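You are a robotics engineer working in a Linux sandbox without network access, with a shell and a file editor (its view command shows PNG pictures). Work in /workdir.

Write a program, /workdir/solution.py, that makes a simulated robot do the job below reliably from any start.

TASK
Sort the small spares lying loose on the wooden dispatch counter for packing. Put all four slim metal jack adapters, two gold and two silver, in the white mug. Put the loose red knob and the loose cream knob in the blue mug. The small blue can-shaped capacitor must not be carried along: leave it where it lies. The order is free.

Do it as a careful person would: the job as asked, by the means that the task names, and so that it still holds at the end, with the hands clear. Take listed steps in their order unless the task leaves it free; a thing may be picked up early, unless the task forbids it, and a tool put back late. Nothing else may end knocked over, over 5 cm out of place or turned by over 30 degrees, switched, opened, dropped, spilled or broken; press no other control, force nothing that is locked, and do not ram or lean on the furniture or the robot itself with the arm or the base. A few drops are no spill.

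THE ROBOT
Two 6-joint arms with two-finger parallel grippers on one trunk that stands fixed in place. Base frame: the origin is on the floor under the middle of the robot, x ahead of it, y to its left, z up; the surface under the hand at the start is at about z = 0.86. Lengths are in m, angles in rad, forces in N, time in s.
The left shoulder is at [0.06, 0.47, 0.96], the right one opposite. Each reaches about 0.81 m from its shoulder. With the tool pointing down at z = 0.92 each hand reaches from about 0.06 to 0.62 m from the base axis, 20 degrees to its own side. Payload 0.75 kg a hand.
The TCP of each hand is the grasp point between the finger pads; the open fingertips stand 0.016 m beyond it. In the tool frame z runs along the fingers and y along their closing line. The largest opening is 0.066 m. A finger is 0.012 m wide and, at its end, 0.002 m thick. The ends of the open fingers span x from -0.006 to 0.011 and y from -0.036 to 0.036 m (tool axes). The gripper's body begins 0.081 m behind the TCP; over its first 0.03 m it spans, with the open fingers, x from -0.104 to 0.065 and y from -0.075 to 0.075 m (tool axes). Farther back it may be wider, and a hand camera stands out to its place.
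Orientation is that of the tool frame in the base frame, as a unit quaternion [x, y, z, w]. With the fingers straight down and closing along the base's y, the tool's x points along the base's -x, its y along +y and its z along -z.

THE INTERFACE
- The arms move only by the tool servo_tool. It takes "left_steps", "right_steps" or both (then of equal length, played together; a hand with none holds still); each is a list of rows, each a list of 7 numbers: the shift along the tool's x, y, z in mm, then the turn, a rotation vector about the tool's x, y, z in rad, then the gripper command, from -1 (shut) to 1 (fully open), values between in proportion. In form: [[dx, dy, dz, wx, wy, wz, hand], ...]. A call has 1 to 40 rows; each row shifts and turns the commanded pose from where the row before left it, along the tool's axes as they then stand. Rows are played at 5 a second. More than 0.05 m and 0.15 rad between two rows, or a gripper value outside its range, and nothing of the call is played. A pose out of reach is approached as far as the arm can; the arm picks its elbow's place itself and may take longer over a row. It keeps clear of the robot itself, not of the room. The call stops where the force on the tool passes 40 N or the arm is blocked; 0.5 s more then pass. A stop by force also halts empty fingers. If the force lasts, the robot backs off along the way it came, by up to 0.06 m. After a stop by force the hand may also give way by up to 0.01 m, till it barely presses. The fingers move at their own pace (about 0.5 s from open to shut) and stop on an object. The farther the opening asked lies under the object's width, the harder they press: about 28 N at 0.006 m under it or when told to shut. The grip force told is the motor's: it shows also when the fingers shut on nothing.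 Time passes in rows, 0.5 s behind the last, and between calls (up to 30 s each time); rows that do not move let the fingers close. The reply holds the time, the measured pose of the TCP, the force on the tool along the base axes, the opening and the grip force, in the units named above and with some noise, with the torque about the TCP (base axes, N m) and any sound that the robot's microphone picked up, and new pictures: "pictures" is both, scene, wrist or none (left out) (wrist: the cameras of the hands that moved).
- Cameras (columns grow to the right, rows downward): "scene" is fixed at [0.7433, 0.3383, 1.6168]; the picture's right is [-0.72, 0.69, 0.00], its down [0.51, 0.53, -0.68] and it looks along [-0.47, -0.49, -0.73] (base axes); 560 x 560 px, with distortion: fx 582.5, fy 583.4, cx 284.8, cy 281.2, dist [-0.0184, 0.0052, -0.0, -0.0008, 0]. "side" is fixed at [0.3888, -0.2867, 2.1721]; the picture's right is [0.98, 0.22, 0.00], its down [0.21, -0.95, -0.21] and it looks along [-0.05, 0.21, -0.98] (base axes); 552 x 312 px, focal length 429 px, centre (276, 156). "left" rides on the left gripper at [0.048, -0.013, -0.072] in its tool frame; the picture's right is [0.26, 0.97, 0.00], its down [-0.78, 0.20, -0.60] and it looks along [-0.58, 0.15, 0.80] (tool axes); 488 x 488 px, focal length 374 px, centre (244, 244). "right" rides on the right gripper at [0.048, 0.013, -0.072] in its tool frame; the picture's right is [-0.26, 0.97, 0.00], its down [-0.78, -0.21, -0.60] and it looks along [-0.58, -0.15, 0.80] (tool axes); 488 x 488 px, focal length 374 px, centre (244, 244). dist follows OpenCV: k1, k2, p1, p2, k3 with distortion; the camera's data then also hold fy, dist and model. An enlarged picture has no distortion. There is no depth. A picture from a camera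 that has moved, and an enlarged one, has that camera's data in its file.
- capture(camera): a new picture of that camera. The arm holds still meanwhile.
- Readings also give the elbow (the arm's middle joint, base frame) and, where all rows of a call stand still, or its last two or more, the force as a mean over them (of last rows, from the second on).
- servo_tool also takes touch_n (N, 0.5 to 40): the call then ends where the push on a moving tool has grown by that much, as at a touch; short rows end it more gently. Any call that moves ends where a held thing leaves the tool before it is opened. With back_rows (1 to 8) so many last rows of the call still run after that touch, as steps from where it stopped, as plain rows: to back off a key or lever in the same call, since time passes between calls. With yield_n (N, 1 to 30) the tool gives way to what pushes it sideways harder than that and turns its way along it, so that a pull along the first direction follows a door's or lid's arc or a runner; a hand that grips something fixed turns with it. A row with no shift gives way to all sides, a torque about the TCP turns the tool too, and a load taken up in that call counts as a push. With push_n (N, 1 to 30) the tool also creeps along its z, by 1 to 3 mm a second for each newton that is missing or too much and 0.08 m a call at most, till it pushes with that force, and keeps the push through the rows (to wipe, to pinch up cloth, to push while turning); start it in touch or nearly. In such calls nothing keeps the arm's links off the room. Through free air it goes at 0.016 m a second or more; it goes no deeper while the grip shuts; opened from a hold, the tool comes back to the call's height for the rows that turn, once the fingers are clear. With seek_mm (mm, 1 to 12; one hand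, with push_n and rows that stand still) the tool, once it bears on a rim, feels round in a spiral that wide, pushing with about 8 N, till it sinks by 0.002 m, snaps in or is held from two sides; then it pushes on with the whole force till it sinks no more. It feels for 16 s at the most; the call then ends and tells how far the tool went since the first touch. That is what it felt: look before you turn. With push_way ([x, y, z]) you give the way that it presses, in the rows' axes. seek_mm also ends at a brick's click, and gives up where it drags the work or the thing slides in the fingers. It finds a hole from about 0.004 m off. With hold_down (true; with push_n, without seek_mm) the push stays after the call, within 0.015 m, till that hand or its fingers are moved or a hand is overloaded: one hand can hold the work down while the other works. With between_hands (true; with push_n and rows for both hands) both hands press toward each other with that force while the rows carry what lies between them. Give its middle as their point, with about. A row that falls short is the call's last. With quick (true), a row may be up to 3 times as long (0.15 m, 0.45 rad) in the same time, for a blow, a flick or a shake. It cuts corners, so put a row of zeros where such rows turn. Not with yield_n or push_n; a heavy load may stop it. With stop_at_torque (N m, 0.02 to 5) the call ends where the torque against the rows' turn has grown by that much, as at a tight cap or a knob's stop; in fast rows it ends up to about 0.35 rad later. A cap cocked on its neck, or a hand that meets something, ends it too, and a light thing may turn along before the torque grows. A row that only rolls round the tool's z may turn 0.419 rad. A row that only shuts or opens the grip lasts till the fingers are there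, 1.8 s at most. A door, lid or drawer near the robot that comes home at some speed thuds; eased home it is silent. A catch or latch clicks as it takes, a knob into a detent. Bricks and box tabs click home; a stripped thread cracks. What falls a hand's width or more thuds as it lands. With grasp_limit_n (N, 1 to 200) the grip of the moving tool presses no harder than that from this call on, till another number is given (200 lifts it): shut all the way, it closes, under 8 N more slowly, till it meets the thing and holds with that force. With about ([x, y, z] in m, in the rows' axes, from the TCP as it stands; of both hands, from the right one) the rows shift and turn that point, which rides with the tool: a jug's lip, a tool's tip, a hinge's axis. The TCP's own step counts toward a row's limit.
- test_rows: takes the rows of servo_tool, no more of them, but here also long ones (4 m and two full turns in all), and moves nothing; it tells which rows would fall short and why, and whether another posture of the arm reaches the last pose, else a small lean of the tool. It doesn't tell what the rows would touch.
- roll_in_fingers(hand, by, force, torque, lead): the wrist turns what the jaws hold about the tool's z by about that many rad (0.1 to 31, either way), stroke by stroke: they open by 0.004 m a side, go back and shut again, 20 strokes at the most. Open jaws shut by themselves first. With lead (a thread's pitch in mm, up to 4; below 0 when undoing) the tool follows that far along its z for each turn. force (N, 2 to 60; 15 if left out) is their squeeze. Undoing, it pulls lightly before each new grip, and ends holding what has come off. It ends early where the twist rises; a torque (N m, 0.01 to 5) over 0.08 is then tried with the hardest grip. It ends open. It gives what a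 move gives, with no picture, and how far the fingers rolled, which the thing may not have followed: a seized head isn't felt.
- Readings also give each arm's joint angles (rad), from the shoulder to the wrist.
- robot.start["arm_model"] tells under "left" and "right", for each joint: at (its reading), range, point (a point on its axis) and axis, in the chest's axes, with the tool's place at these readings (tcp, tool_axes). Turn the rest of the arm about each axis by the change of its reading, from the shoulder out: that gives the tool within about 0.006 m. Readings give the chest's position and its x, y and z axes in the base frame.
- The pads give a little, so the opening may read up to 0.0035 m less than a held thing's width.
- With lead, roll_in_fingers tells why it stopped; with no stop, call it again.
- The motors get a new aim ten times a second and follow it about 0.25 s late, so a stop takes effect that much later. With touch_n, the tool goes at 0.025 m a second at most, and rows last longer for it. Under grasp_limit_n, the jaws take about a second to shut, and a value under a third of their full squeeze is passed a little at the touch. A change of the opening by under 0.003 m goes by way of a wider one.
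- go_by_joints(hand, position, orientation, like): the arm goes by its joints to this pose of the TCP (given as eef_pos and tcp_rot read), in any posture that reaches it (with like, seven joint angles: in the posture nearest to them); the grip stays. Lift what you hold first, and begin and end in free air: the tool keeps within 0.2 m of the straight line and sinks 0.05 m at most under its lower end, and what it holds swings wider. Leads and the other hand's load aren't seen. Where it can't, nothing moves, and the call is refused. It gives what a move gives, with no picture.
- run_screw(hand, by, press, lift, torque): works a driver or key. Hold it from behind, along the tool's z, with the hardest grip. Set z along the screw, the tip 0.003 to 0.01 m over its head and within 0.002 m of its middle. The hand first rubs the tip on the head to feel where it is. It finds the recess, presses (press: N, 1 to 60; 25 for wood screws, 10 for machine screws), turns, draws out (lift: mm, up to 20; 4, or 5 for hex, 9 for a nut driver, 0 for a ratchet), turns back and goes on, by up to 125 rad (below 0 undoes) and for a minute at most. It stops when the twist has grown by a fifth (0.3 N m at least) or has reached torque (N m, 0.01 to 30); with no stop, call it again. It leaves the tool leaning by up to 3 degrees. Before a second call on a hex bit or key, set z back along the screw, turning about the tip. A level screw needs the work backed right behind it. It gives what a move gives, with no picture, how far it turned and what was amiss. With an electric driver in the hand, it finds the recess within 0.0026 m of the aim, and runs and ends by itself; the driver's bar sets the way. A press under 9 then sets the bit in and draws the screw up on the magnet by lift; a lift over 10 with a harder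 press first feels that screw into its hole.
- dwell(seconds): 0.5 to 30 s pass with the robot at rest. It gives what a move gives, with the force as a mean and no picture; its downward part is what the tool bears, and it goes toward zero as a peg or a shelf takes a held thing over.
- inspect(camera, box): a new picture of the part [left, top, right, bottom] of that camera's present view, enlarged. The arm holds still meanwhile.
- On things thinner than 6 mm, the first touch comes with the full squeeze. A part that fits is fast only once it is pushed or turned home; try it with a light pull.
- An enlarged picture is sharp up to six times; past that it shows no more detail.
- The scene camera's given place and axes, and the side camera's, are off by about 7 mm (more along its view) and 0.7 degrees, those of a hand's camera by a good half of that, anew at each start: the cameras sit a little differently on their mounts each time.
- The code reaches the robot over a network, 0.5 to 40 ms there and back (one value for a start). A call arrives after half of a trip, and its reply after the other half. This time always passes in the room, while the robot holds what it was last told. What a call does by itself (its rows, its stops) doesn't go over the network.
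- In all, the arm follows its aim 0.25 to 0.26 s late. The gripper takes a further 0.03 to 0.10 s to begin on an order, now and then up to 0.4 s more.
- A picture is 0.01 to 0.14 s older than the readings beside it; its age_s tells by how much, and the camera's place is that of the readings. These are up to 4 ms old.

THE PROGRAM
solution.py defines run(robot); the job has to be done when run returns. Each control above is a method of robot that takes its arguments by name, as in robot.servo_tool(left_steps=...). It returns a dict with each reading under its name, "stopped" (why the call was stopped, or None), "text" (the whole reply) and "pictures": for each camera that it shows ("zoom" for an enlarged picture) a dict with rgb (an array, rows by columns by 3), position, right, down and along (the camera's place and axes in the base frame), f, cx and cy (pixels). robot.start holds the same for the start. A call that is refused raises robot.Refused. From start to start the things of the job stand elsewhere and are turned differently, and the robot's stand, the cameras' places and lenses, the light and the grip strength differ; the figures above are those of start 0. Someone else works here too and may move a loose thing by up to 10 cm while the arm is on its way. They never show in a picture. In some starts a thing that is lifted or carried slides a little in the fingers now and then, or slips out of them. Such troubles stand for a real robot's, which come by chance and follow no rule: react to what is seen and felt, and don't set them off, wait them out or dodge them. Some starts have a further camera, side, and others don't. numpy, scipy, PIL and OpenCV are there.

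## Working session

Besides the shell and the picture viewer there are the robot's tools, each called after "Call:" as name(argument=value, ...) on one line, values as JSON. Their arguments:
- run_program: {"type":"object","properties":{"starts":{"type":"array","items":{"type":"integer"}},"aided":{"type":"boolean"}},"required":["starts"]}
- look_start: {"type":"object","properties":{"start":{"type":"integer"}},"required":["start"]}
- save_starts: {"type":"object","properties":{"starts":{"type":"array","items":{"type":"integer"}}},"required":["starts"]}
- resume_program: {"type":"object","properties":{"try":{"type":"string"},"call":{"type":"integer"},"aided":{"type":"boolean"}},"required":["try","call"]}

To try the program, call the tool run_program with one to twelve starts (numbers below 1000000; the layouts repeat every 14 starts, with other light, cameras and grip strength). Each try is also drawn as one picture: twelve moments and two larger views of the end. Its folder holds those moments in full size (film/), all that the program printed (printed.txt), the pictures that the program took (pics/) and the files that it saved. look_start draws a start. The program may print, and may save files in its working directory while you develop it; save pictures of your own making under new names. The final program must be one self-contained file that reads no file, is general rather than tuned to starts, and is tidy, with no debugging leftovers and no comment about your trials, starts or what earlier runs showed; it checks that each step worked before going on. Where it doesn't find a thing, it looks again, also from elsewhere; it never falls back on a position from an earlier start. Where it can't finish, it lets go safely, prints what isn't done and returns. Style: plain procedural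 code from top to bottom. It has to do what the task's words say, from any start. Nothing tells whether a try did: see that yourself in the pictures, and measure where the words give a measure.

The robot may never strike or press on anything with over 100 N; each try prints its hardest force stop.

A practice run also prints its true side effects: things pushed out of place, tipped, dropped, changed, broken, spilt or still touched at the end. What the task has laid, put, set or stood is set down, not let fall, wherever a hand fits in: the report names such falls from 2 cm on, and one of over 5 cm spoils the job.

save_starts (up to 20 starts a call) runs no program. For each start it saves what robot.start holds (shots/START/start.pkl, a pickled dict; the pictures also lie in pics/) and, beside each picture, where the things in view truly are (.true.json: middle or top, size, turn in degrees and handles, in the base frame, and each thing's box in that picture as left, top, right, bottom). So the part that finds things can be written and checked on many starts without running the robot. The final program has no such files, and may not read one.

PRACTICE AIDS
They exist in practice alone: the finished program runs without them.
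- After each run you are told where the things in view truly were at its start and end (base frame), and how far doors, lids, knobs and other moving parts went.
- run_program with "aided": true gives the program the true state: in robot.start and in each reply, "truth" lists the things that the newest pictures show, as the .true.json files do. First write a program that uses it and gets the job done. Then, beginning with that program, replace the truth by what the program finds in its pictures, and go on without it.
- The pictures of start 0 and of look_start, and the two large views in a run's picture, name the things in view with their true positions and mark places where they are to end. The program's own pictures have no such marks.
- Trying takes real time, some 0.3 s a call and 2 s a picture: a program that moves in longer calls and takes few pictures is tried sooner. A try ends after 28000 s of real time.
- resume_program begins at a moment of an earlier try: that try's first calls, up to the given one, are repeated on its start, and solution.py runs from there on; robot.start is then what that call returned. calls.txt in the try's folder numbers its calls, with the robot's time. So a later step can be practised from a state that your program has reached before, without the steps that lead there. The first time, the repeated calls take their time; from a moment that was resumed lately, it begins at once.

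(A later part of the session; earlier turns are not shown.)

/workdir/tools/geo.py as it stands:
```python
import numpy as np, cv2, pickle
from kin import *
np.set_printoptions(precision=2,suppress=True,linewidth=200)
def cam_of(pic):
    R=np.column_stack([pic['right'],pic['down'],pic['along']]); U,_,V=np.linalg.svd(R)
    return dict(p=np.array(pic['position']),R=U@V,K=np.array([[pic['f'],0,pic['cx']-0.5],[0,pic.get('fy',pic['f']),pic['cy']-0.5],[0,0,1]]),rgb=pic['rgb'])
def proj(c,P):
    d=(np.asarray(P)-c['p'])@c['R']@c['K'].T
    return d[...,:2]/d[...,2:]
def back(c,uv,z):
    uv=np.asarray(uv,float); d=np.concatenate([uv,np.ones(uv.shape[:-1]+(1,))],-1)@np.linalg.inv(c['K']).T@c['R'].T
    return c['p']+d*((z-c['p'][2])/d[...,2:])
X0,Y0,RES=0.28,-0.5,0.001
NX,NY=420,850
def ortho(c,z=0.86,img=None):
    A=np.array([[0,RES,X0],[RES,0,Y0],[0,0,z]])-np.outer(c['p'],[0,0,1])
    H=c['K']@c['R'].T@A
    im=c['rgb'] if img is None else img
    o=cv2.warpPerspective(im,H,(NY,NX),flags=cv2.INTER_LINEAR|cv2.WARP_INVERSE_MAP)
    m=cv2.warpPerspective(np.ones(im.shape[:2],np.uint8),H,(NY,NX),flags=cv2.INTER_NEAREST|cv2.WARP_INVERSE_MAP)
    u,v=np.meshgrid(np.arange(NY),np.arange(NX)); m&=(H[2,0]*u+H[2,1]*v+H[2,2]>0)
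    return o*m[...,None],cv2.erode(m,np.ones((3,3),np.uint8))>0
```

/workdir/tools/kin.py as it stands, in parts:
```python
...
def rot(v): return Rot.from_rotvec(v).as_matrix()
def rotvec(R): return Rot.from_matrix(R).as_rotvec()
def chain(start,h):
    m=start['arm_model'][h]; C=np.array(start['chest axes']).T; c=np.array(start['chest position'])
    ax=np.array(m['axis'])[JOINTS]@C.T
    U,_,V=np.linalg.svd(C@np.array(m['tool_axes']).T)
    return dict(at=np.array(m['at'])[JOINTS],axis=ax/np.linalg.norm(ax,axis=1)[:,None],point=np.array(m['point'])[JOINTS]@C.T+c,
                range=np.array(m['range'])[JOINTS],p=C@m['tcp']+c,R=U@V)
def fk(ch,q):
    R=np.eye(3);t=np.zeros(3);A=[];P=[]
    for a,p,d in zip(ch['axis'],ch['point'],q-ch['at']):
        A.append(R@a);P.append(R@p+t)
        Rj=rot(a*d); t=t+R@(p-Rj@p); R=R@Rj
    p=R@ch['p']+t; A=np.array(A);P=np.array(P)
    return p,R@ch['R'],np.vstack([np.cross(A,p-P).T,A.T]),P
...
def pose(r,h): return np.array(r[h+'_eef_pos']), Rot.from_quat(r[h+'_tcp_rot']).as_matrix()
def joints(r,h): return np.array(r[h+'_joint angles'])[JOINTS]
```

View /workdir/view/a.png

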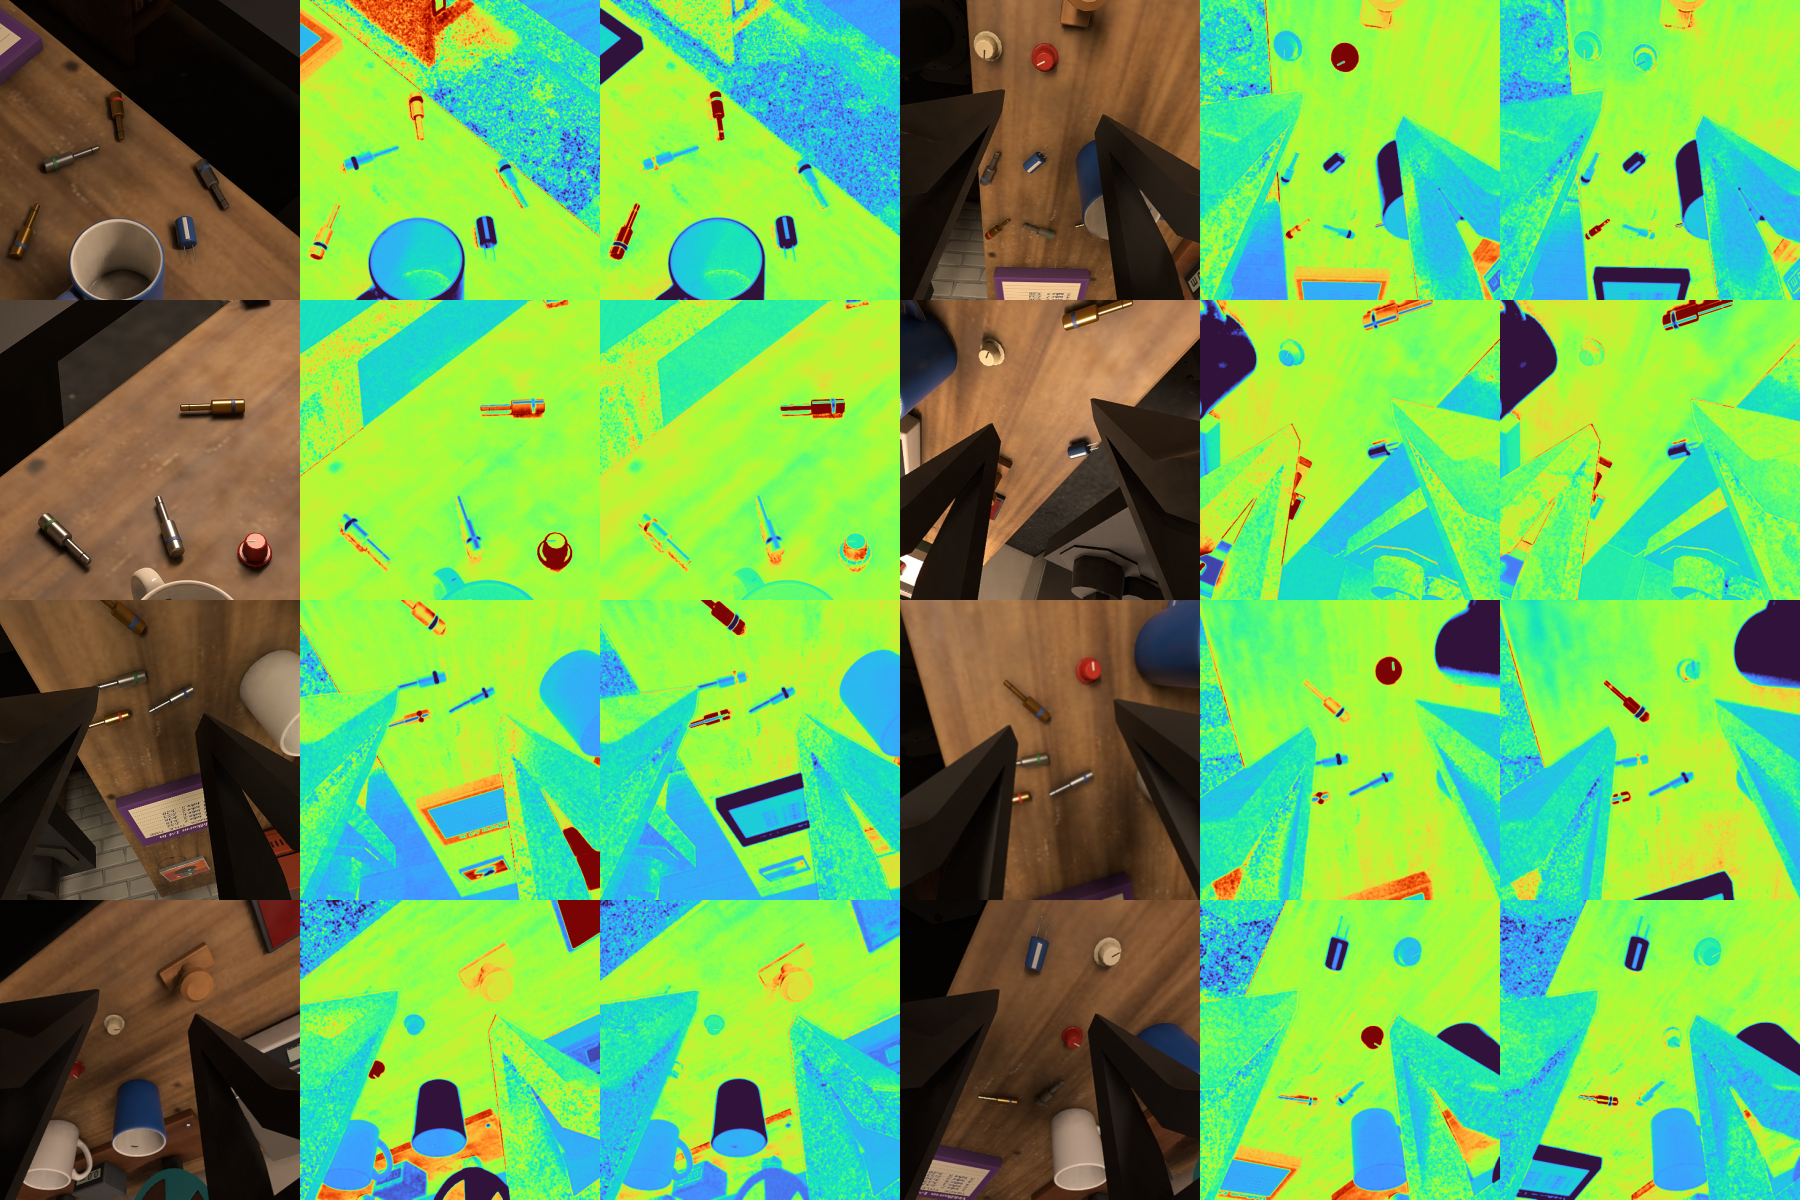

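```bash
cd /workdir && cat > tools/reg.py <<'E'
import sys; sys.path.insert(0,'/workdir/tools')
from geo import *
from scipy.optimize import least_squares
from scipy import ndimage as ndi
def feats(rgb):
    f=np.log(cv2.GaussianBlur(rgb.astype('f4'),(0,0),0.8)+4)
    a=f[...,0]-f[...,1]; b=f[...,1]-f[...,2]; l=f[...,1]
    m=(a>0.25)&(a<0.6)&(b>0.25)&(b<0.8)&(l>np.log(35))
    a-=np.median(a[m]); b-=np.median(b[m]); l=l-np.median(l[m])
    wood=(np.abs(a)<0.085)&(np.abs(b)<0.2)&(l>-0.75)
    wood=ndi.binary_opening(wood,iterations=3)
    return a,b,l,ndi.binary_erosion(wood,iterations=3)
def band(l,m,s1,s2):
    m=m.astype('f4'); g=lambda x,s: cv2.GaussianBlur(x*m,(0,0),s)/(cv2.GaussianBlur(m,(0,0),s)+1e-4)
    return np.clip(g(l,s1)-g(l,s2),-0.1,0.1)*m
def mosaic(cams,z=0.86):
    M=np.zeros((NX,NY,3),np.uint8)
    for c in cams:
        o,m=ortho(c,z); M[m]=o[m]
    return M
def truecams(L,name):
    cams=[cam_of(r['pictures']['zoom']) for tag,c,r,x in L if tag=='tile' and c==name]
    M=mosaic(cams,0.867); a,b,l,w=feats(M)
    fg=ndi.binary_closing((np.abs(a)>0.11)|(np.abs(b)>0.22),iterations=2)
    n,lab,st,ce=cv2.connectedComponentsWithStats(fg.astype('u1'))
    C=[]
    for i in range(1,n):
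        if 300<st[i,4]<1200:
            (u,v),_,_=cv2.minAreaRect(np.argwhere(lab==i)[:,::-1].astype('f4')); C.append([X0+v*RES,Y0+u*RES,0.867])
    C=np.array(C); A=[];B=[]
    for t in L[0][2]['truth']:
        if t['name'] in('jack adapter','spare knob'):
            d=np.linalg.norm(C-t['centre'],axis=1)
            if d.min()<0.03: A.append(C[d.argmin()]);B.append([*t['centre'][:2],0.867])
    A=np.array(A);B=np.array(B); c=cams[0]; uv=proj(c,A)
    mod=lambda c,x: dict(c,p=c['p']+x[:3],R=rot(x[3:])@c['R'])
    f=lambda x: np.r_[(back(mod(c,x),uv,0.867)-B)[:,:2].ravel()/0.0006,x[:3]/0.007,x[3:]/0.01]
    x=least_squares(f,np.zeros(6),loss='soft_l1').x
    print(name,len(A),'cam fix',x[:3]*1000,np.degrees(x[3:]),'res',f(x)[:-6].std()*0.6)
    return [mod(c,x) for c in cams]
def register(c,ref):
    lr,wr=ref
    a,b,l,w=feats(c['rgb'])
    o,m=ortho(c,0.86,np.dstack([l,w.astype('f4'),l])); m&=o[...,1]>0.99
    vv,uu=np.mgrid[:NX,:NY]; G=np.dstack([X0+vv*RES,Y0+uu*RES,0.86+0*uu])
    d=G-c['p']; m&=np.linalg.norm(d,axis=2)<1.7*(c['p'][2]-0.86)
    if m.sum()<3000: return None,0
    A=band(o[...,0],m,2,8);B=band(lr,wr,2,8)
    pad=40
    cc=cv2.matchTemplate(np.pad(B,pad),A,cv2.TM_CCORR)
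    v,u=np.unravel_index(cc.argmax(),cc.shape); x=np.r_[(v-pad)*RES,(u-pad)*RES,0,0,0,0]
    piv=G[m].mean(0)
    mod=lambda x: dict(c,p=piv+rot(x[3:])@(c['p']-piv)+x[:3],R=rot(x[3:])@c['R'])
    sel=m&((vv+uu)%2==0)&(vv%2==0); uv=proj(c,G[sel])
    for s1,s2 in ((4,12),(2,8),(1,4)):
        A=band(o[...,0],m,s1,s2)[sel];B=band(lr,wr,s1,s2)
        def samp(x,B):
            P=back(mod(x),uv,0.86); return ndi.map_coordinates(B,[(P[:,0]-X0)/RES,(P[:,1]-Y0)/RES],order=1,output=float)
        ok=samp(x,wr.astype('f4'))>0.99
        x=least_squares(lambda x:((samp(x,B)-A)*ok),x,loss='soft_l1',f_scale=0.01,x_scale=[.001]*3+[.01]*3,diff_step=None,max_nfev=40).x
    return mod(x),np.corrcoef(samp(x,B)[ok],A[ok])[0,1]
if __name__=='__main__':
    out=[]
    for s in (0,2,7,10):
        L=pickle.load(open(f'runs/004_start{s}/log.pkl','rb'))
        a,b,l,w=feats(mosaic(truecams(L,'side')))
        for tag,h,r,x in L:
            if h in('left','right') and r['pictures']:
                c=cam_of(r['pictures'][h]); c2,q=register(c,(l,w))
                if c2 is None: continue
                p,R=pose(r,h); dR=c2['R']@c['R'].T; p2=c2['p']+dR@(p-c['p']); j=joints(r,h)
                az=j[0]*(1 if h=='right' else -1); Z=rot([0,0,-az])
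                print(s,h[0],f'{q:.2f}','q',j,'dtcp',np.round(Z@(p2-p)*1000,1),'drot',np.round(Z@np.degrees(rotvec(dR)),1))
                out.append(dict(s=s,h=h,q=q,j=j,p=p,R=R,cp=c['p'],cR=c['R'],tp=c2['p'],tR=c2['R'],ch=chain(L[0][2],h),F=r[h+'_force']))
    pickle.dump(out,open('tools/reg.pkl','wb'))
E
time python3 tools/reg.py
```

```text
side 5 cam fix [-1.95 -2.48  3.83] [-0.57  0.2  -0.41] res 0.6391013442086506
0 l 0.88 q [ 0.74  0.11  1.44  0.    1.59 -0.01] dtcp [2.5 1.3 3.4] drot [ 4.  -0.9 -3.9]
0 l 0.88 q [0.85 0.66 0.72 0.01 1.38 0.3 ] dtcp [-1.5 -4.6  2.3] drot [ 4.9 -0.7 -3.3]
0 l 0.73 q [0.68 0.69 0.64 0.01 1.16 1.78] dtcp [-0. -4.  4.] drot [ 3.1  0.2 -3.5]
0 l 0.78 q [0.68 0.73 0.68 0.01 1.15 1.78] dtcp [-2.3 -5.7  5.5] drot [ 3.3 -0.6 -3.6]
0 l 0.88 q [0.76 0.38 1.2  0.01 1.31 0.38] dtcp [ 0.1 -2.   2.2] drot [ 4.5 -1.  -4.2]
0 l 0.85 q [0.76 0.38 1.39 0.01 1.1  0.38] dtcp [-0.1 -2.7  2.9] drot [ 4.5 -1.  -4.8]
0 l 0.88 q [0.76 0.38 1.22 0.01 1.31 0.38] dtcp [-0.2 -1.8  1.9] drot [ 4.4 -1.  -4.3]
0 l 0.90 q [ 0.9   0.48  0.98  0.    1.68 -0.27] dtcp [ 2.3 -0.6  2.4] drot [ 3.9 -0.9 -3.7]
0 l 0.84 q [ 0.9   0.48  1.2   0.    1.45 -0.27] dtcp [ 2.5 -0.3  2.8] drot [ 3.9 -0.9 -4.7]
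0 l 0.90 q [ 0.9   0.48  0.99  0.    1.67 -0.27] dtcp [ 2.4 -0.2  2.3] drot [ 3.9 -0.9 -4. ]
0 r 0.92 q [0.74 0.12 1.41 0.   1.61 0.  ] dtcp [ 3.1  4.7 -7.7] drot [-1.7 -0.9  1.6]
0 r 0.91 q [ 0.74  0.52  0.91 -0.    1.71 -1.64] dtcp [ 0.5  4.  -6.9] drot [-1.7 -0.6  1.4]
0 r 0.88 q [ 0.74  0.52  1.15 -0.    1.47 -1.64] dtcp [ 0.2  4.6 -6.4] drot [-1.7 -0.8  1.9]
0 r 0.91 q [ 0.74  0.52  0.92 -0.    1.7  -1.64] dtcp [ 0.4  4.2 -8. ] drot [-1.7 -0.7  1.5]
0 r 0.81 q [ 0.59  0.66  0.65  0.    1.37 -2.43] dtcp [ 1.2  3.4 -5.8] drot [-2.6 -0.7  1. ]
0 r 0.81 q [ 0.59  0.71  0.65  0.    1.38 -2.43] dtcp [ 0.9  3.2 -6.1] drot [-2.4 -0.8  1.1]
0 r 0.93 q [ 0.73  0.71  0.66  0.    1.54 -1.05] dtcp [ 2.4  5.7 -6.1] drot [-2.  -0.7  1.3]
0 r 0.95 q [ 0.63 -0.17  1.89  0.    1.17 -0.43] dtcp [ 3.6  5.6 -6.6] drot [-2.1 -0.9  2. ]
0 r 0.93 q [ 0.63 -0.14  2.07  0.    0.94 -0.43] dtcp [ 3.5  6.3 -6.5] drot [-2.  -0.9  2.4]
0 r 0.94 q [ 0.63 -0.17  1.91  0.    1.16 -0.43] dtcp [ 3.5  5.8 -6.8] drot [-2.  -0.8  2. ]
0 r 0.90 q [ 1.01  0.33  1.24 -0.01  1.31  0.4 ] dtcp [ 6.9  4.  -5.2] drot [-1.9 -1.   1.7]
0 r 0.87 q [ 1.01  0.36  1.42 -0.01  1.09  0.4 ] dtcp [ 7.5  5.5 -4. ] drot [-1.8 -1.   2.1]
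0 r 0.90 q [ 1.01  0.36  1.25 -0.01  1.3   0.4 ] dtcp [ 7.   4.5 -6.1] drot [-1.9 -1.   1.8]
0 r 0.91 q [0.88 0.72 0.63 0.   1.32 1.36] dtcp [ 7.3  3.8 -3.8] drot [-2.4 -1.   1.1]
side 6 cam fix [-3.08 -5.02 -1.72] [0.15 0.07 0.29] res 0.9606812665931159
2 l 0.88 q [ 0.75  0.12  1.43 -0.01  1.6   0.01] dtcp [ 5.9 -6.3 -2.3] drot [ 1.2 -3.8 -2.1]
2 l 0.90 q [ 0.68  0.65  0.69 -0.01  1.27  0.35] dtcp [-0.5 -7.7  1.6] drot [ 2.3 -4.3 -1.7]
2 l 0.89 q [ 0.68  0.72  0.67 -0.01  1.3   0.36] dtcp [ 2.8 -6.7  3. ] drot [ 1.8 -3.5 -1.7]
2 l 0.92 q [ 0.81  0.73  0.64 -0.01  1.48 -1.94] dtcp [  6.3 -12.2   1.8] drot [ 1.  -3.6 -2.1]
2 l 0.89 q [ 0.96  0.39  1.19 -0.02  1.59  1.18] dtcp [ 3.8 -8.6 -2.4] drot [ 1.3 -3.3 -2.2]
2 l 0.84 q [ 0.96  0.38  1.38 -0.02  1.38  1.18] dtcp [ 3.9 -8.4 -2.3] drot [ 1.4 -3.3 -2.2]
2 l 0.89 q [ 0.96  0.39  1.19 -0.02  1.6   1.18] dtcp [ 4.1 -8.4 -2.6] drot [ 1.2 -3.3 -2.2]
2 r 0.93 q [0.75 0.12 1.42 0.   1.6  0.  ] dtcp [ 1.5 10.4 -1.2] drot [ 1.1 -3.1  0.5]
2 r 0.91 q [ 0.9   0.47  1.01 -0.    1.4  -1.37] dtcp [1.  6.1 0.5] drot [ 0.4 -3.2  0.5]
2 r 0.91 q [ 0.9   0.48  1.23 -0.    1.17 -1.37] dtcp [1.3 5.9 0.7] drot [ 0.5 -3.2  0.3]
2 r 0.91 q [ 0.9   0.48  1.03 -0.    1.39 -1.37] dtcp [1.  6.2 0.5] drot [ 0.4 -3.2  0.5]
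2 r 0.90 q [0.37 0.62 0.65 0.01 1.71 1.81] dtcp [2.9 5.4 0.3] drot [ 0.8 -3.6  0.8]
2 r 0.91 q [0.37 0.69 0.65 0.01 1.72 1.81] dtcp [ 3.   4.9 -0.5] drot [ 0.9 -3.6  0.7]
2 r 0.85 q [ 0.59  0.22  1.41  0.01  1.53 -1.86] dtcp [-0.1  3.3 -1.4] drot [ 0.6 -3.4  0.4]
2 r 0.83 q [ 0.6   0.23  1.59  0.01  1.31 -1.86] dtcp [ 0.   3.2 -1.1] drot [ 0.6 -3.4  0.2]
2 r 0.85 q [ 0.6   0.22  1.42  0.01  1.52 -1.86] dtcp [-0.1  3.4 -1.7] drot [ 0.6 -3.4  0.4]
2 r 0.85 q [ 0.39 -0.01  1.73  0.01  1.18 -1.66] dtcp [-1.4  1.8  1. ] drot [ 0.4 -3.3  0.3]
2 r 0.79 q [ 0.39  0.02  1.9   0.01  0.95 -1.66] dtcp [-1.3  1.5  1.1] drot [ 0.4 -3.3  0.1]
2 r 0.86 q [ 0.39 -0.01  1.75  0.01  1.17 -1.66] dtcp [-1.2  2.   0.6] drot [ 0.4 -3.3  0.2]
2 r 0.94 q [0.65 0.49 0.97 0.01 1.67 1.71] dtcp [ 5.4  7.9 -1. ] drot [ 1.1 -3.6  0.5]
2 r 0.93 q [0.62 0.61 0.78 0.   1.49 0.15] dtcp [0.  8.1 0.9] drot [ 0.9 -3.2  0.7]
side 6 cam fix [-7.02 -0.14 -1.77] [ 0.77  0.17 -0.14] res 1.008679107152507
7 l 0.84 q [ 0.74  0.1   1.44  0.01  1.6  -0.  ] dtcp [0.1 7.3 1.2] drot [ 2.3  2.1 -1.1]
7 l 0.89 q [ 0.75  0.59  0.78  0.    1.76 -0.96] dtcp [-0.5  5.7  1.5] drot [ 2.1  2.3 -0.5]
7 l 0.81 q [ 0.75  0.61  1.04  0.    1.52 -0.96] dtcp [-1.2  6.4  1.4] drot [ 2.1  2.  -1.2]
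7 l 0.89 q [ 0.75  0.6   0.77  0.    1.76 -0.96] dtcp [-0.5  5.9  1.6] drot [ 2.2  2.3 -0.5]
7 l 0.86 q [0.78 0.71 0.64 0.01 1.08 2.24] dtcp [ 1.   4.7 -4.1] drot [ 2.6  2.5 -0.2]
7 l 0.85 q [0.78 0.75 0.66 0.01 1.08 2.24] dtcp [ 0.3  4.1 -3.7] drot [ 2.8  2.4 -0.4]
7 l 0.86 q [0.83 0.43 1.1  0.01 1.62 2.35] dtcp [-0.8  6.9  1.4] drot [ 2.8  2.1 -1.1]
7 l 0.84 q [0.83 0.43 1.31 0.01 1.41 2.35] dtcp [-0.9  6.2  0.8] drot [ 3.3  1.9 -1.6]
7 l 0.85 q [0.83 0.43 1.11 0.01 1.63 2.35] dtcp [-1.   6.9  1.1] drot [ 2.8  2.  -1.1]
7 l 0.87 q [ 0.89  0.69  0.66 -0.    1.39  0.19] dtcp [-0.8  6.4 -1.8] drot [ 2.3  2.3 -0.4]
7 r 0.84 q [0.74 0.11 1.44 0.   1.6  0.01] dtcp [ 3.8  3.8 -7.4] drot [-0.8 -1.   0.6]
7 r 0.87 q [0.62 0.69 0.66 0.01 1.49 1.53] dtcp [ 3.6  0.7 -4.3] drot [-0.8 -1.3  0.4]
7 r 0.86 q [0.49 0.69 0.66 0.01 1.24 2.24] dtcp [ 1.9  0.8 -4.1] drot [-1.3 -1.3  0.2]
7 r 0.86 q [0.49 0.73 0.65 0.01 1.27 2.24] dtcp [ 1.6  0.5 -4.1] drot [-1.3 -1.4  0.3]
7 r 0.89 q [0.67 0.59 0.84 0.   1.73 2.5 ] dtcp [-0.5  0.3 -6.5] drot [-1.2 -1.6  0.5]
7 r 0.89 q [ 0.76  0.17  1.5   0.    1.24 -0.33] dtcp [ 4.3  5.6 -5.8] drot [-1.  -0.9  0.7]
7 r 0.87 q [ 0.76  0.17  1.68  0.    1.01 -0.33] dtcp [ 4.8  5.8 -5.1] drot [-1.  -0.9  0.9]
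7 r 0.89 q [ 0.76  0.17  1.52  0.    1.22 -0.33] dtcp [ 4.3  5.3 -5.7] drot [-1.  -0.9  0.8]
7 r 0.86 q [ 0.94  0.66  0.67  0.    1.72 -1.03] dtcp [ 2.4  5.5 -6.6] drot [-0.9 -0.9  0.4]
7 r 0.86 q [ 0.94  0.71  0.79 -0.    1.62 -1.03] dtcp [ 2.3  4.1 -5.6] drot [-0.4 -0.8  0.8]
7 r 0.85 q [ 0.94  0.7   0.68 -0.    1.72 -1.03] dtcp [ 2.5  5.  -5.8] drot [-0.8 -0.8  0.5]
7 r 0.86 q [0.78 0.7  0.67 0.   1.09 1.24] dtcp [11.7 10.5 -3.9] drot [-2.9 -0.2 -1. ]
7 r 0.88 q [ 0.78  0.76  0.64 -0.    1.13  1.25] dtcp [ 6.6  3.7 -2.2] drot [-1.3 -1.1  0.2]
7 r 0.87 q [0.88 0.75 0.63 0.   1.46 0.02] dtcp [ 5.1  4.7 -4. ] drot [-0.8 -1.   0.6]
side 6 cam fix [ 3.03 -0.09  1.97] [-0.11 -0.11 -0.37] res 0.8702818222551507
10 l 0.87 q [0.75 0.12 1.42 0.   1.6  0.  ] dtcp [ 5.1 -4.2 -3.6] drot [ 1.  -1.8 -2. ]
10 l 0.93 q [ 0.9   0.66  0.69 -0.    1.6  -1.07] dtcp [ 5.6 -9.1 -3.3] drot [ 1.3 -2.  -2.1]
10 l 0.87 q [ 0.9   0.8   0.65 -0.    1.65 -1.08] dtcp [ 5.5 -8.5 -4.9] drot [ 1.1 -2.  -2.2]
10 l 0.93 q [ 0.9   0.71  0.65  0.    1.62 -1.08] dtcp [ 5.8 -9.2 -3.4] drot [ 1.3 -2.  -2.1]
10 l 0.82 q [0.79 0.71 0.64 0.01 1.48 1.59] dtcp [ 1.4 -3.6 -3.1] drot [ 1.2 -1.7 -2.2]
10 l 0.78 q [ 0.68  0.71  0.65  0.    1.14 -0.95] dtcp [ 3.8 -6.1  0. ] drot [ 1.4 -2.3 -1.7]
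10 l 0.53 q [0.55 0.68 0.7  0.01 1.79 0.93] dtcp [ 24.7 -27.5  -6.4] drot [-1.9 -1.  -2.1]
10 l 0.85 q [ 0.86 -0.    1.72  0.01  1.18  1.57] dtcp [ 2.2 -2.7 -1.8] drot [ 1.  -1.8 -2.3]
10 l 0.84 q [0.87 0.02 1.89 0.   0.96 1.58] dtcp [ 1.8 -3.1 -2.3] drot [ 1.1 -2.  -2.3]
10 l 0.85 q [ 0.87 -0.    1.73  0.    1.18  1.58] dtcp [ 2.1 -3.2 -2.5] drot [ 1.  -1.8 -2.3]
10 r 0.92 q [0.74 0.11 1.42 0.01 1.61 0.  ] dtcp [-5.6 -4.9 -5.4] drot [-0.   0.2 -1. ]
10 r 0.89 q [0.95 0.69 0.67 0.01 1.4  2.35] dtcp [-0.7  5.2 -4.7] drot [ 0.8  0.4 -0.8]
10 r 0.82 q [0.96 0.79 0.67 0.   1.4  2.35] dtcp [-0.9  5.5 -4.2] drot [ 0.7  0.3 -0.9]
10 r 0.82 q [0.96 0.75 0.64 0.   1.42 2.35] dtcp [-0.6  5.4 -4.7] drot [ 0.7  0.4 -0.9]
10 r 0.89 q [ 0.91  0.52  0.99  0.01  1.39 -0.95] dtcp [ 2.  -6.9 -3.5] drot [ 0.5 -0.  -1. ]
10 r 0.91 q [ 0.91  0.52  1.2   0.01  1.17 -0.95] dtcp [ 2.  -6.5 -3.4] drot [ 0.4  0.1 -1. ]
10 r 0.88 q [ 0.91  0.52  1.    0.01  1.4  -0.95] dtcp [ 2.  -6.8 -4.1] drot [ 0.4  0.  -1. ]
10 r 0.93 q [0.9  0.52 0.97 0.01 1.68 1.2 ] dtcp [-7.9  0.6 -4. ] drot [ 0.2  0.3 -1. ]
10 r 0.85 q [0.9  0.52 1.18 0.   1.46 1.2 ] dtcp [-8.1  1.  -3.6] drot [ 0.2  0.4 -1. ]
10 r 0.93 q [0.9  0.52 0.97 0.   1.68 1.2 ] dtcp [-7.9  0.5 -4.2] drot [ 0.2  0.3 -1. ]
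10 r 0.94 q [0.79 0.67 0.66 0.   1.69 0.89] dtcp [-6.9 -1.6 -5.4] drot [ 0.2  0.5 -1. ]
real	0m34.314s
user	1m6.089s
sys	0m0.499s
```

```bash
cd /workdir && cat > tools/fit1.py <<'E'
import sys; sys.path.insert(0,'/workdir/tools')
from geo import *
from scipy.optimize import least_squares
D=pickle.load(open('tools/reg.pkl','rb'))
def lever(ch,q):
    p,R,J,P=fk(ch,q); A=J[3:].T
    coms=[((P[1]+P[2])/2,0.8,1),((P[2]+P[4])/2,0.75,2),(p-0.11*R[:,2],0.75,4)]
    t=np.zeros(6)
    for c,m,j in coms:
        for i in range(j+1): t[i]+=A[i]@np.cross(c-P[i],[0,0,-9.81*m])
    return t
for mode in (0,1,2):
  print('mode',mode)
  for s in (0,2,7,10):
    for h in ('left','right'):
        d=[x for x in D if x['s']==s and x['h']==h and x['q']>0.7]
        for e in d: e['tau']=lever(e['ch'],e['j'])
        def f(x):
            out=[]
            for e in d:
                dq=x[:6].copy()
                if mode>0: dq[[1,2,4]]+=x[12:15]*e['tau'][[1,2,4]]
                p0,R0,_,_=fk(e['ch'],e['j']); p1,R1,_,_=fk(e['ch'],e['j']+dq)
                cp=p1+R1@(R0.T@(e['cp']-p0)+x[6:9]); cR=R1@rot(x[9:12])@R0.T@e['cR']
                if mode>1:
                    b=e['ch']['point'][0]; cp=b+rot(x[18:21])@(cp-b)+x[15:18]; cR=rot(x[18:21])@cR
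                a=cp+cR[:,2]*0.2; b=e['tp']+e['tR'][:,2]*0.2
                out+=[(a-b)/0.0005,rotvec(cR@e['tR'].T)/0.003]
            return np.r_[np.concatenate(out),x[:6]/0.04,x[6:9]/0.004,x[9:12]/0.007,x[12:15]/0.01,x[15:18]/0.005,x[18:21]/0.01]
        x=least_squares(f,np.zeros(21),loss='soft_l1').x; r=f(x)[:-21].reshape(-1,6)
        print(s,h[0],'dq deg',np.degrees(x[:6]),'cam',np.round(x[6:9]*1000,1),np.round(np.degrees(x[9:12]),1),'sag',np.round(x[12:15]*1000,1),'res',np.median(np.abs(r),0)*[.5,.5,.5,.17,.17,.17], (np.round(x[15:18]*1000,1),np.round(np.degrees(x[18:]),1)) if mode>1 else '')
E
python3 tools/fit1.py
```

```text
mode 0
0 l dq deg [ 1.38  0.03  0.6  -3.16 -1.57 -2.82] cam [ 1.1 -0.3 -5.7] [-0.7  0.1  0.1] sag [0. 0. 0.] res [0.28 0.46 0.47 0.18 0.22 0.19] 
0 r dq deg [ 0.99 -0.14  0.77 -1.89 -1.53 -0.63] cam [-2.4  3.   4.3] [-0.2 -0.  -0. ] sag [0. 0. 0.] res [0.43 0.58 0.47 0.12 0.11 0.04] 
2 l dq deg [ 1.27 -1.11  4.42 -0.93 -6.66 -0.72] cam [  0.4   0.6 -11.2] [-0.3 -0.4  0. ] sag [0. 0. 0.] res [1.02 1.18 0.09 0.09 0.06 0.03] 
2 r dq deg [ 0.39 -1.89  2.51  0.82 -3.82 -0.13] cam [1.4 1.9 2.4] [ 0.   0.3 -0. ] sag [0. 0. 0.] res [0.58 1.18 2.22 0.1  0.1  0.02] 
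7 l dq deg [ 0.3   1.47 -2.9  -2.54  3.39 -0.83] cam [-0.2  0.5  1.7] [ 0.2 -0.1  0. ] sag [0. 0. 0.] res [0.65 0.97 0.47 0.13 0.22 0.06] 
7 r dq deg [ 0.75 -0.44  0.94 -1.12 -1.37  0.12] cam [-2.2  0.8  5.4] [-0.2 -0.1  0. ] sag [0. 0. 0.] res [0.44 0.99 0.15 0.15 0.14 0.07] 
10 l dq deg [ 1.02 -0.43  1.51 -0.88 -2.83 -1.13] cam [-1.4 -0.2 -0.5] [-0.1  0.   0. ] sag [0. 0. 0.] res [0.6  0.2  1.06 0.08 0.12 0.07] 
10 r dq deg [-0.19 -0.22  0.26  0.31  0.14  0.76] cam [ 3.4 -5.1  5. ] [ 0.2 -0.   0.1] sag [0. 0. 0.] res [0.18 0.08 0.22 0.06 0.03 0.03] 
mode 1
0 l dq deg [ 1.43 -0.83  0.87 -3.24 -1.72 -2.75] cam [ 0.2  0.  -4.3] [-0.6  0.3  0.1] sag [ 1.3 -0.   8. ] res [0.29 0.46 0.38 0.17 0.32 0.13] 
0 r dq deg [ 1.    0.12  0.48 -1.92 -1.51 -0.61] cam [-2.3  3.   4. ] [-0.2 -0.1 -0. ] sag [-0.5  1.   4.4] res [0.39 0.6  0.35 0.08 0.12 0.04] 
2 l dq deg [ 1.29 -1.7   4.22 -0.93 -6.47 -0.71] cam [ 0.   0.3 -9.2] [-0.3 -0.3  0. ] sag [1.  0.6 3.5] res [0.67 1.14 0.25 0.06 0.08 0.04] 
2 r dq deg [ 0.38 -3.71  2.56  0.8  -3.68 -0.12] cam [1.4 1.2 5.7] [-0.2  0.2 -0. ] sag [ 4.1 -0.2 13.8] res [0.41 1.26 0.27 0.14 0.18 0.01] 
7 l dq deg [ 0.3   2.57 -4.88 -2.55  3.29 -0.84] cam [-0.2  0.6  0.5] [ 0.2 -0.2  0. ] sag [ -2.4  10.8 -10.8] res [0.55 0.93 0.44 0.12 0.19 0.07] 
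7 r dq deg [ 0.76 -0.75  0.5  -1.15 -1.21  0.13] cam [-2.4  0.7  8. ] [-0.3 -0.1  0. ] sag [ 0.2  1.5 16.5] res [0.37 0.9  0.21 0.14 0.14 0.07] 
10 l dq deg [ 0.98 -1.49  2.27 -0.76 -2.49 -1.2 ] cam [-1.8 -0.1  2.8] [-0.3  0.1  0. ] sag [ 2.  -4.4 -4.1] res [0.35 0.16 0.21 0.06 0.18 0.04] 
10 r dq deg [-0.19 -0.12  0.52  0.31  0.12  0.76] cam [ 3.5 -5.1  4.8] [ 0.2 -0.   0.1] sag [-0.2 -1.3  0.4] res [0.15 0.08 0.25 0.08 0.03 0.03] 
mode 2
0 l dq deg [ 1.44  0.27  0.1  -3.16 -1.33 -2.67] cam [ 0.5 -1.  -8.9] [-0.7  0.6  0.1] sag [ 0.8 -2.  -2.2] res [0.27 0.1  0.28 0.08 0.29 0.09] (array([ 0. ,  2.7, -6.1]), array([-0.3, -0.2, -0.1]))
0 r dq deg [ 0.31 -0.67 -0.08 -1.89 -0.54 -1.32] cam [-1.1  1.7  4.9] [-0.1 -0.  -0.1] sag [ 0.  -0.2 -3.9] res [0.19 0.13 0.14 0.03 0.02 0.03] (array([-5.2,  5.3, -4.3]), array([-0.3,  0.4,  0. ]))
2 l dq deg [ 0.53 -0.07 -0.44 -0.65 -3.79 -1.5 ] cam [-0.2  2.6 -3.4] [-0.2 -0.3  0. ] sag [ 0.2  5.  -2.3] res [0.1  0.16 0.2  0.05 0.04 0.03] (array([-8.5, -0.3, -5. ]), array([ 0. , -0.3, -0. ]))
2 r dq deg [-0.37 -0.4  -0.11  0.84 -2.98 -0.87] cam [1.9 2.4 0. ] [-0.2  0.2 -0. ] sag [ 0.7 -0.6 -0.3] res [0.15 0.14 0.11 0.03 0.04 0.02] (array([-11. ,   0.4,  -4.2]), array([ 0.1, -0. , -0. ]))
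7 l dq deg [ 0.57  0.41 -0.86 -2.44  2.16 -0.45] cam [0.1 0.3 1.2] [ 0.2 -0.1  0. ] sag [-0.6  3.7 12.7] res [0.11 0.08 0.17 0.07 0.09 0.06] (array([ 6.9, -2.1,  2.5]), array([-0., -0., -0.]))
7 r dq deg [ 0.2   0.03 -1.09 -1.09 -0.61 -0.4 ] cam [-1.8  1.1  5.6] [-0.3  0.  -0. ] sag [-0.3  3.7  2.9] res [0.18 0.21 0.21 0.1  0.1  0.05] (array([-4.7,  2.6, -4. ]), array([0.1, 0. , 0. ]))
10 l dq deg [ 0.27  0.52 -0.3  -0.52 -2.06 -1.9 ] cam [-3.   1.1  2.2] [-0.2  0.1  0. ] sag [ 0.5  1.1 -1.5] res [0.1  0.15 0.17 0.06 0.04 0.03] (array([-6.9,  0.1, -0.9]), array([-0.3, -0.4, -0. ]))
10 r dq deg [-0.24 -1.04  0.93  0.06 -0.05  0.68] cam [ 3.4 -5.4  3.3] [ 0.2 -0.   0.1] sag [ 0.6 -0.3  0.3] res [0.06 0.11 0.21 0.05 0.05 0.02] (array([-0.5,  2.7, -1.9]), array([ 0. ,  0.3, -0. ]))
```

```bash
cd /workdir && for s in 2 7; do sed -e 's/jack adapter/ja/;s/spare knob/kn/' runs/004_start$s/printed.txt | cut -c1-125 | sed -e 's/  */ /g; s/ F .*//' | head -30; done
```

```text
park l 1.4 err [ 4.5 -1.1 -0.3] dq [ 9 13 -8 0 -4 8] mv [-146 -450 383 -2 61 -150]
park r 3.3 err [-0.2 0.5 -2.9] dq [-8 -3 11 10 -8 -5] mv [-1016 -442 388 8 48 -1014]
in l 5.9 err [-1.6 2.6 -1.1] dq [ 3 -6 12 -10 -1 8] mv [ 904 609 -309 -10 -299 159]
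mug l 7.8 err [-2.1 2.9 -3.4] dq [ 1 -17 35 -7 -10 -10] mv [ -71 535 -737 3 -335 346]
mug l 9.0 err [0.2 1.3 1.6] dq [ 1 -8 12 -9 -6 -3] mv [ 0 69 -24 -2 32 7]
 l 11.9 err [ 0.5 0.4 -1.8] dq [ 2 7 -11 -9 10 7] mv [ 1 15 -23 -1 15 -1561]
kn l 14.0 err [ 1. -0.7 -16.7] dq [ 5 30 -7 -13 8 6] mv [ 128 -7 -7 -4 161 -738]
 l 16.9 err [ 0.9 -0.6 -13.7] dq [ 5 28 -12 -14 11 -3] mv [ 0 -1 -7 0 5 1562]
capacitor l 19.8 err [ 2.7 -1.8 -16. ] dq [ 6 33 1 -18 -7 3] mv [ 155 -341 557 -3 115 1553]
capacitor l 21.0 err [ 1.1 0.8 -2.1] dq [ 4 7 -4 -18 5 3] mv [ -2 -5 197 0 -211 0]
capacitor l 22.1 err [ 1.8 -0.1 -16.1] dq [ 4 31 6 -18 -2 3] mv [ 0 3 -192 0 216 0]
park l 24.8 err [ 3.2 -1.5 -4.3] dq [14 9 7 -3 -8 7] mv [-1106 -876 555 14 295 -583]
in r 27.3 err [-1.7 -1.9 1.1] dq [-3 -8 8 2 1 3] mv [ 922 623 -334 -10 -291 170]
ja r 30.4 err [ 0.1 -3.4 1.1] dq [-3 -5 0 -1 13 2] mv [ 152 358 -411 -4 -201 -1374]
ja r 31.6 err [ 0.6 -1.4 6.4] dq [ -3 -11 -4 -1 9 0] mv [ 0 3 214 0 -232 -2]
ja r 32.7 err [ 0.3 -2. -7.1] dq [-1 3 15 -1 -4 2] mv [ 2 5 -199 0 215 2]
 r 35.6 err [0.6 0.6 1.8] dq [ 2 4 -13 -7 5 -9] mv [ 3 191 -377 -5 342 1559]
mug r 39.5 err [-1.4 0.6 -0.1] dq [ -3 -12 21 11 -11 -1] mv [-536 -53 4 19 -19 1621]
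mug r 40.7 err [1.5 1.5 5.5] dq [ -3 2 -19 9 6 -1] mv [ 0 65 -2 -2 14 0]
 r 43.6 err [0.7 0.9 1.7] dq [ -4 4 -15 12 5 5] mv [ -1 3 3 2 1 -1565]
 r 46.5 err [ 0.4 0.2 -1.6] dq [-3 3 -1 10 -1 7] mv [ 1 -1 14 -3 -7 -1568]
ja r 48.4 err [ 3. 0.1 -7.9] dq [ -8 25 -10 8 7 0] mv [ 224 -466 739 -2 -183 -534]
ja r 49.5 err [1.3 1.4 6. ] dq [ -3 -6 -13 6 6 0] mv [ 5 5 183 -2 -222 0]
ja r 50.6 err [ 0.4 1.1 -12.5] dq [-3 25 5 6 -2 0] mv [ 0 -5 -168 0 213 0]
ja r 52.2 err [ 1.1 0.8 -6.2] dq [ -3 15 1 8 1 -12] mv [-204 -236 308 2 -345 197]
ja r 53.3 err [1.1 0.8 4.5] dq [ -3 -10 -3 8 -2 -8] mv [ 0 31 171 0 -232 4]
ja r 54.4 err [ -0.3 0.6 -12.6] dq [ -3 19 16 8 -11 -8] mv [ 0 -27 -156 0 220 0]
 r 57.3 err [-1.9 -0.7 -0.3] dq [ -2 -13 15 3 -11 -13] mv [ 1 137 -235 -4 329 1565]
 r 60.4 err [-0.2 0. 0. ] dq [ -6 -1 1 9 -1 -13] mv [ -5 11 -13 7 9 1571]
ja r 62.0 err [-0.8 -2.4 -1.2] dq [ -6 -17 33 6 -21 -4] mv [ 257 354 -525 -3 166 231]
park l 2.8 err [ 3. 1.2 -1. ] dq [-18 12 -5 16 -2 -15] mv [-1238 -988 1173 16 -192 -1234]
park r 5.1 err [ 3. -0.8 0.6] dq [-14 12 -12 12 2 -11] mv [-1047 -662 658 12 -3 -1043]
in l 7.9 err [-2.4 5.6 0.5] dq [-10 -20 23 5 -6 -2] mv [ 923 594 -297 -11 -305 173]
kn l 10.0 err [-0.9 3.8 3.4] dq [ -6 -26 31 4 -14 0] mv [ 7 488 -656 -2 161 -953]
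kn l 11.2 err [ 0.6 2.2 -10.1] dq [-6 14 7 4 -1 -1] mv [ 0 14 256 0 -241 0]
kn l 12.3 err [-0.2 3. 3. ] dq [ -6 -19 22 4 -11 -2] mv [ 0 -7 -265 0 244 -2]
 l 15.2 err [0.3 2.1 2.3] dq [-4 -8 5 3 0 -8] mv [ 2 11 -16 0 11 1565]
mug l 18.6 err [-0.6 4.6 1.3] dq [ -7 -12 13 13 6 -6] mv [ 35 101 -116 11 -692 1636]
mug l 19.7 err [0.5 2.6 8. ] dq [-7 -9 -7 11 10 -5] mv [ 0 40 17 -2 -1 1]
kn l 21.4 err [ 2.8 -1.6 -12. ] dq [-3 26 -2 4 -5 -2] mv [ 42 -317 442 -7 546 103]
kn l 22.6 err [ 0.3 0. -3.7] dq [-2 10 -3 4 3 -2] mv [ 1 -2 211 0 -218 0]
kn l 23.7 err [ 0.2 -0.4 -10. ] dq [-2 17 6 4 -2 -2] mv [ 0 -7 -203 0 221 0]
 l 26.7 err [ 0.2 -0.3 -9.3] dq [-2 17 6 2 -2 6] mv [ 0 0 -1 -2 2 -1563]
capacitor l 28.6 err [-0.9 2.6 4.8] dq [ -1 -10 2 -3 9 11] mv [ 67 265 -447 -6 -239 -596]
park l 31.9 err [ 0.1 0. -6.7] dq [-21 7 20 21 -4 -18] mv [-1072 -1183 1098 24 508 -118]
in r 34.4 err [-2.6 -4.1 1. ] dq [ -5 -19 20 3 -4 6] mv [ 930 600 -300 -13 -309 183]
ja r 37.8 err [-2.5 0.4 1.7] dq [ 0 -7 6 8 3 -4] mv [-120 580 -777 6 -114 1529]
mug r 39.9 err [-0.9 0.6 -9.5] dq [ 0 15 -3 6 13 -4] mv [-136 3 0 -2 -242 704]
mug r 41.0 err [-1. -0.9 2.5] dq [-2 -2 -6 4 10 -1] mv [-2 44 -7 -2 28 3]
ja r 42.8 err [ 5.1 1.3 -13.1] dq [ -6 40 -26 3 9 -3] mv [ 180 -138 185 -2 462 262]
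 r 45.7 err [ 1.5 0.5 -13.8] dq [-1 31 -7 1 6 13] mv [ 5 -9 19 -1 -2 -1555]
ja r 48.5 err [ 2.7 -0.5 -8.4] dq [ -4 25 -11 2 11 7] mv [ 84 -417 646 0 -495 -1274]
ja r 49.6 err [ 0.6 -1.7 8.2] dq [ -4 -17 -4 3 9 0] mv [ 0 4 183 1 -224 -7]
ja r 50.7 err [ 0.5 -1.7 -14.7] dq [-4 25 10 3 -2 0] mv [ 0 -4 -162 0 211 0]
ja r 52.9 err [ 0. -2.3 2.9] dq [ -4 -12 13 3 -3 6] mv [ 183 494 -855 -1 500 -695]
ja r 54.0 err [0.1 0. 7.1] dq [ -1 -8 -11 -2 8 4] mv [ 3 51 125 -5 -98 -2]
ja r 55.1 err [ 0.2 -0.3 -21. ] dq [-1 27 21 -2 -7 4] mv [ 0 -12 -117 0 94 0]
 r 58.1 err [ 0.7 1. -13. ] dq [ 0 25 -3 -2 2 -6] mv [ 0 -2 -24 1 9 1561]
mug r 60.4 err [-3. -0.5 -4.6] dq [ 3 -3 12 2 6 -8] mv [-158 -2 23 5 -641 713]
mug r 61.6 err [-1.7 -0.2 2.2] dq [ 3 -2 -7 -3 12 3] mv [ 0 61 -30 -5 44 11]
```

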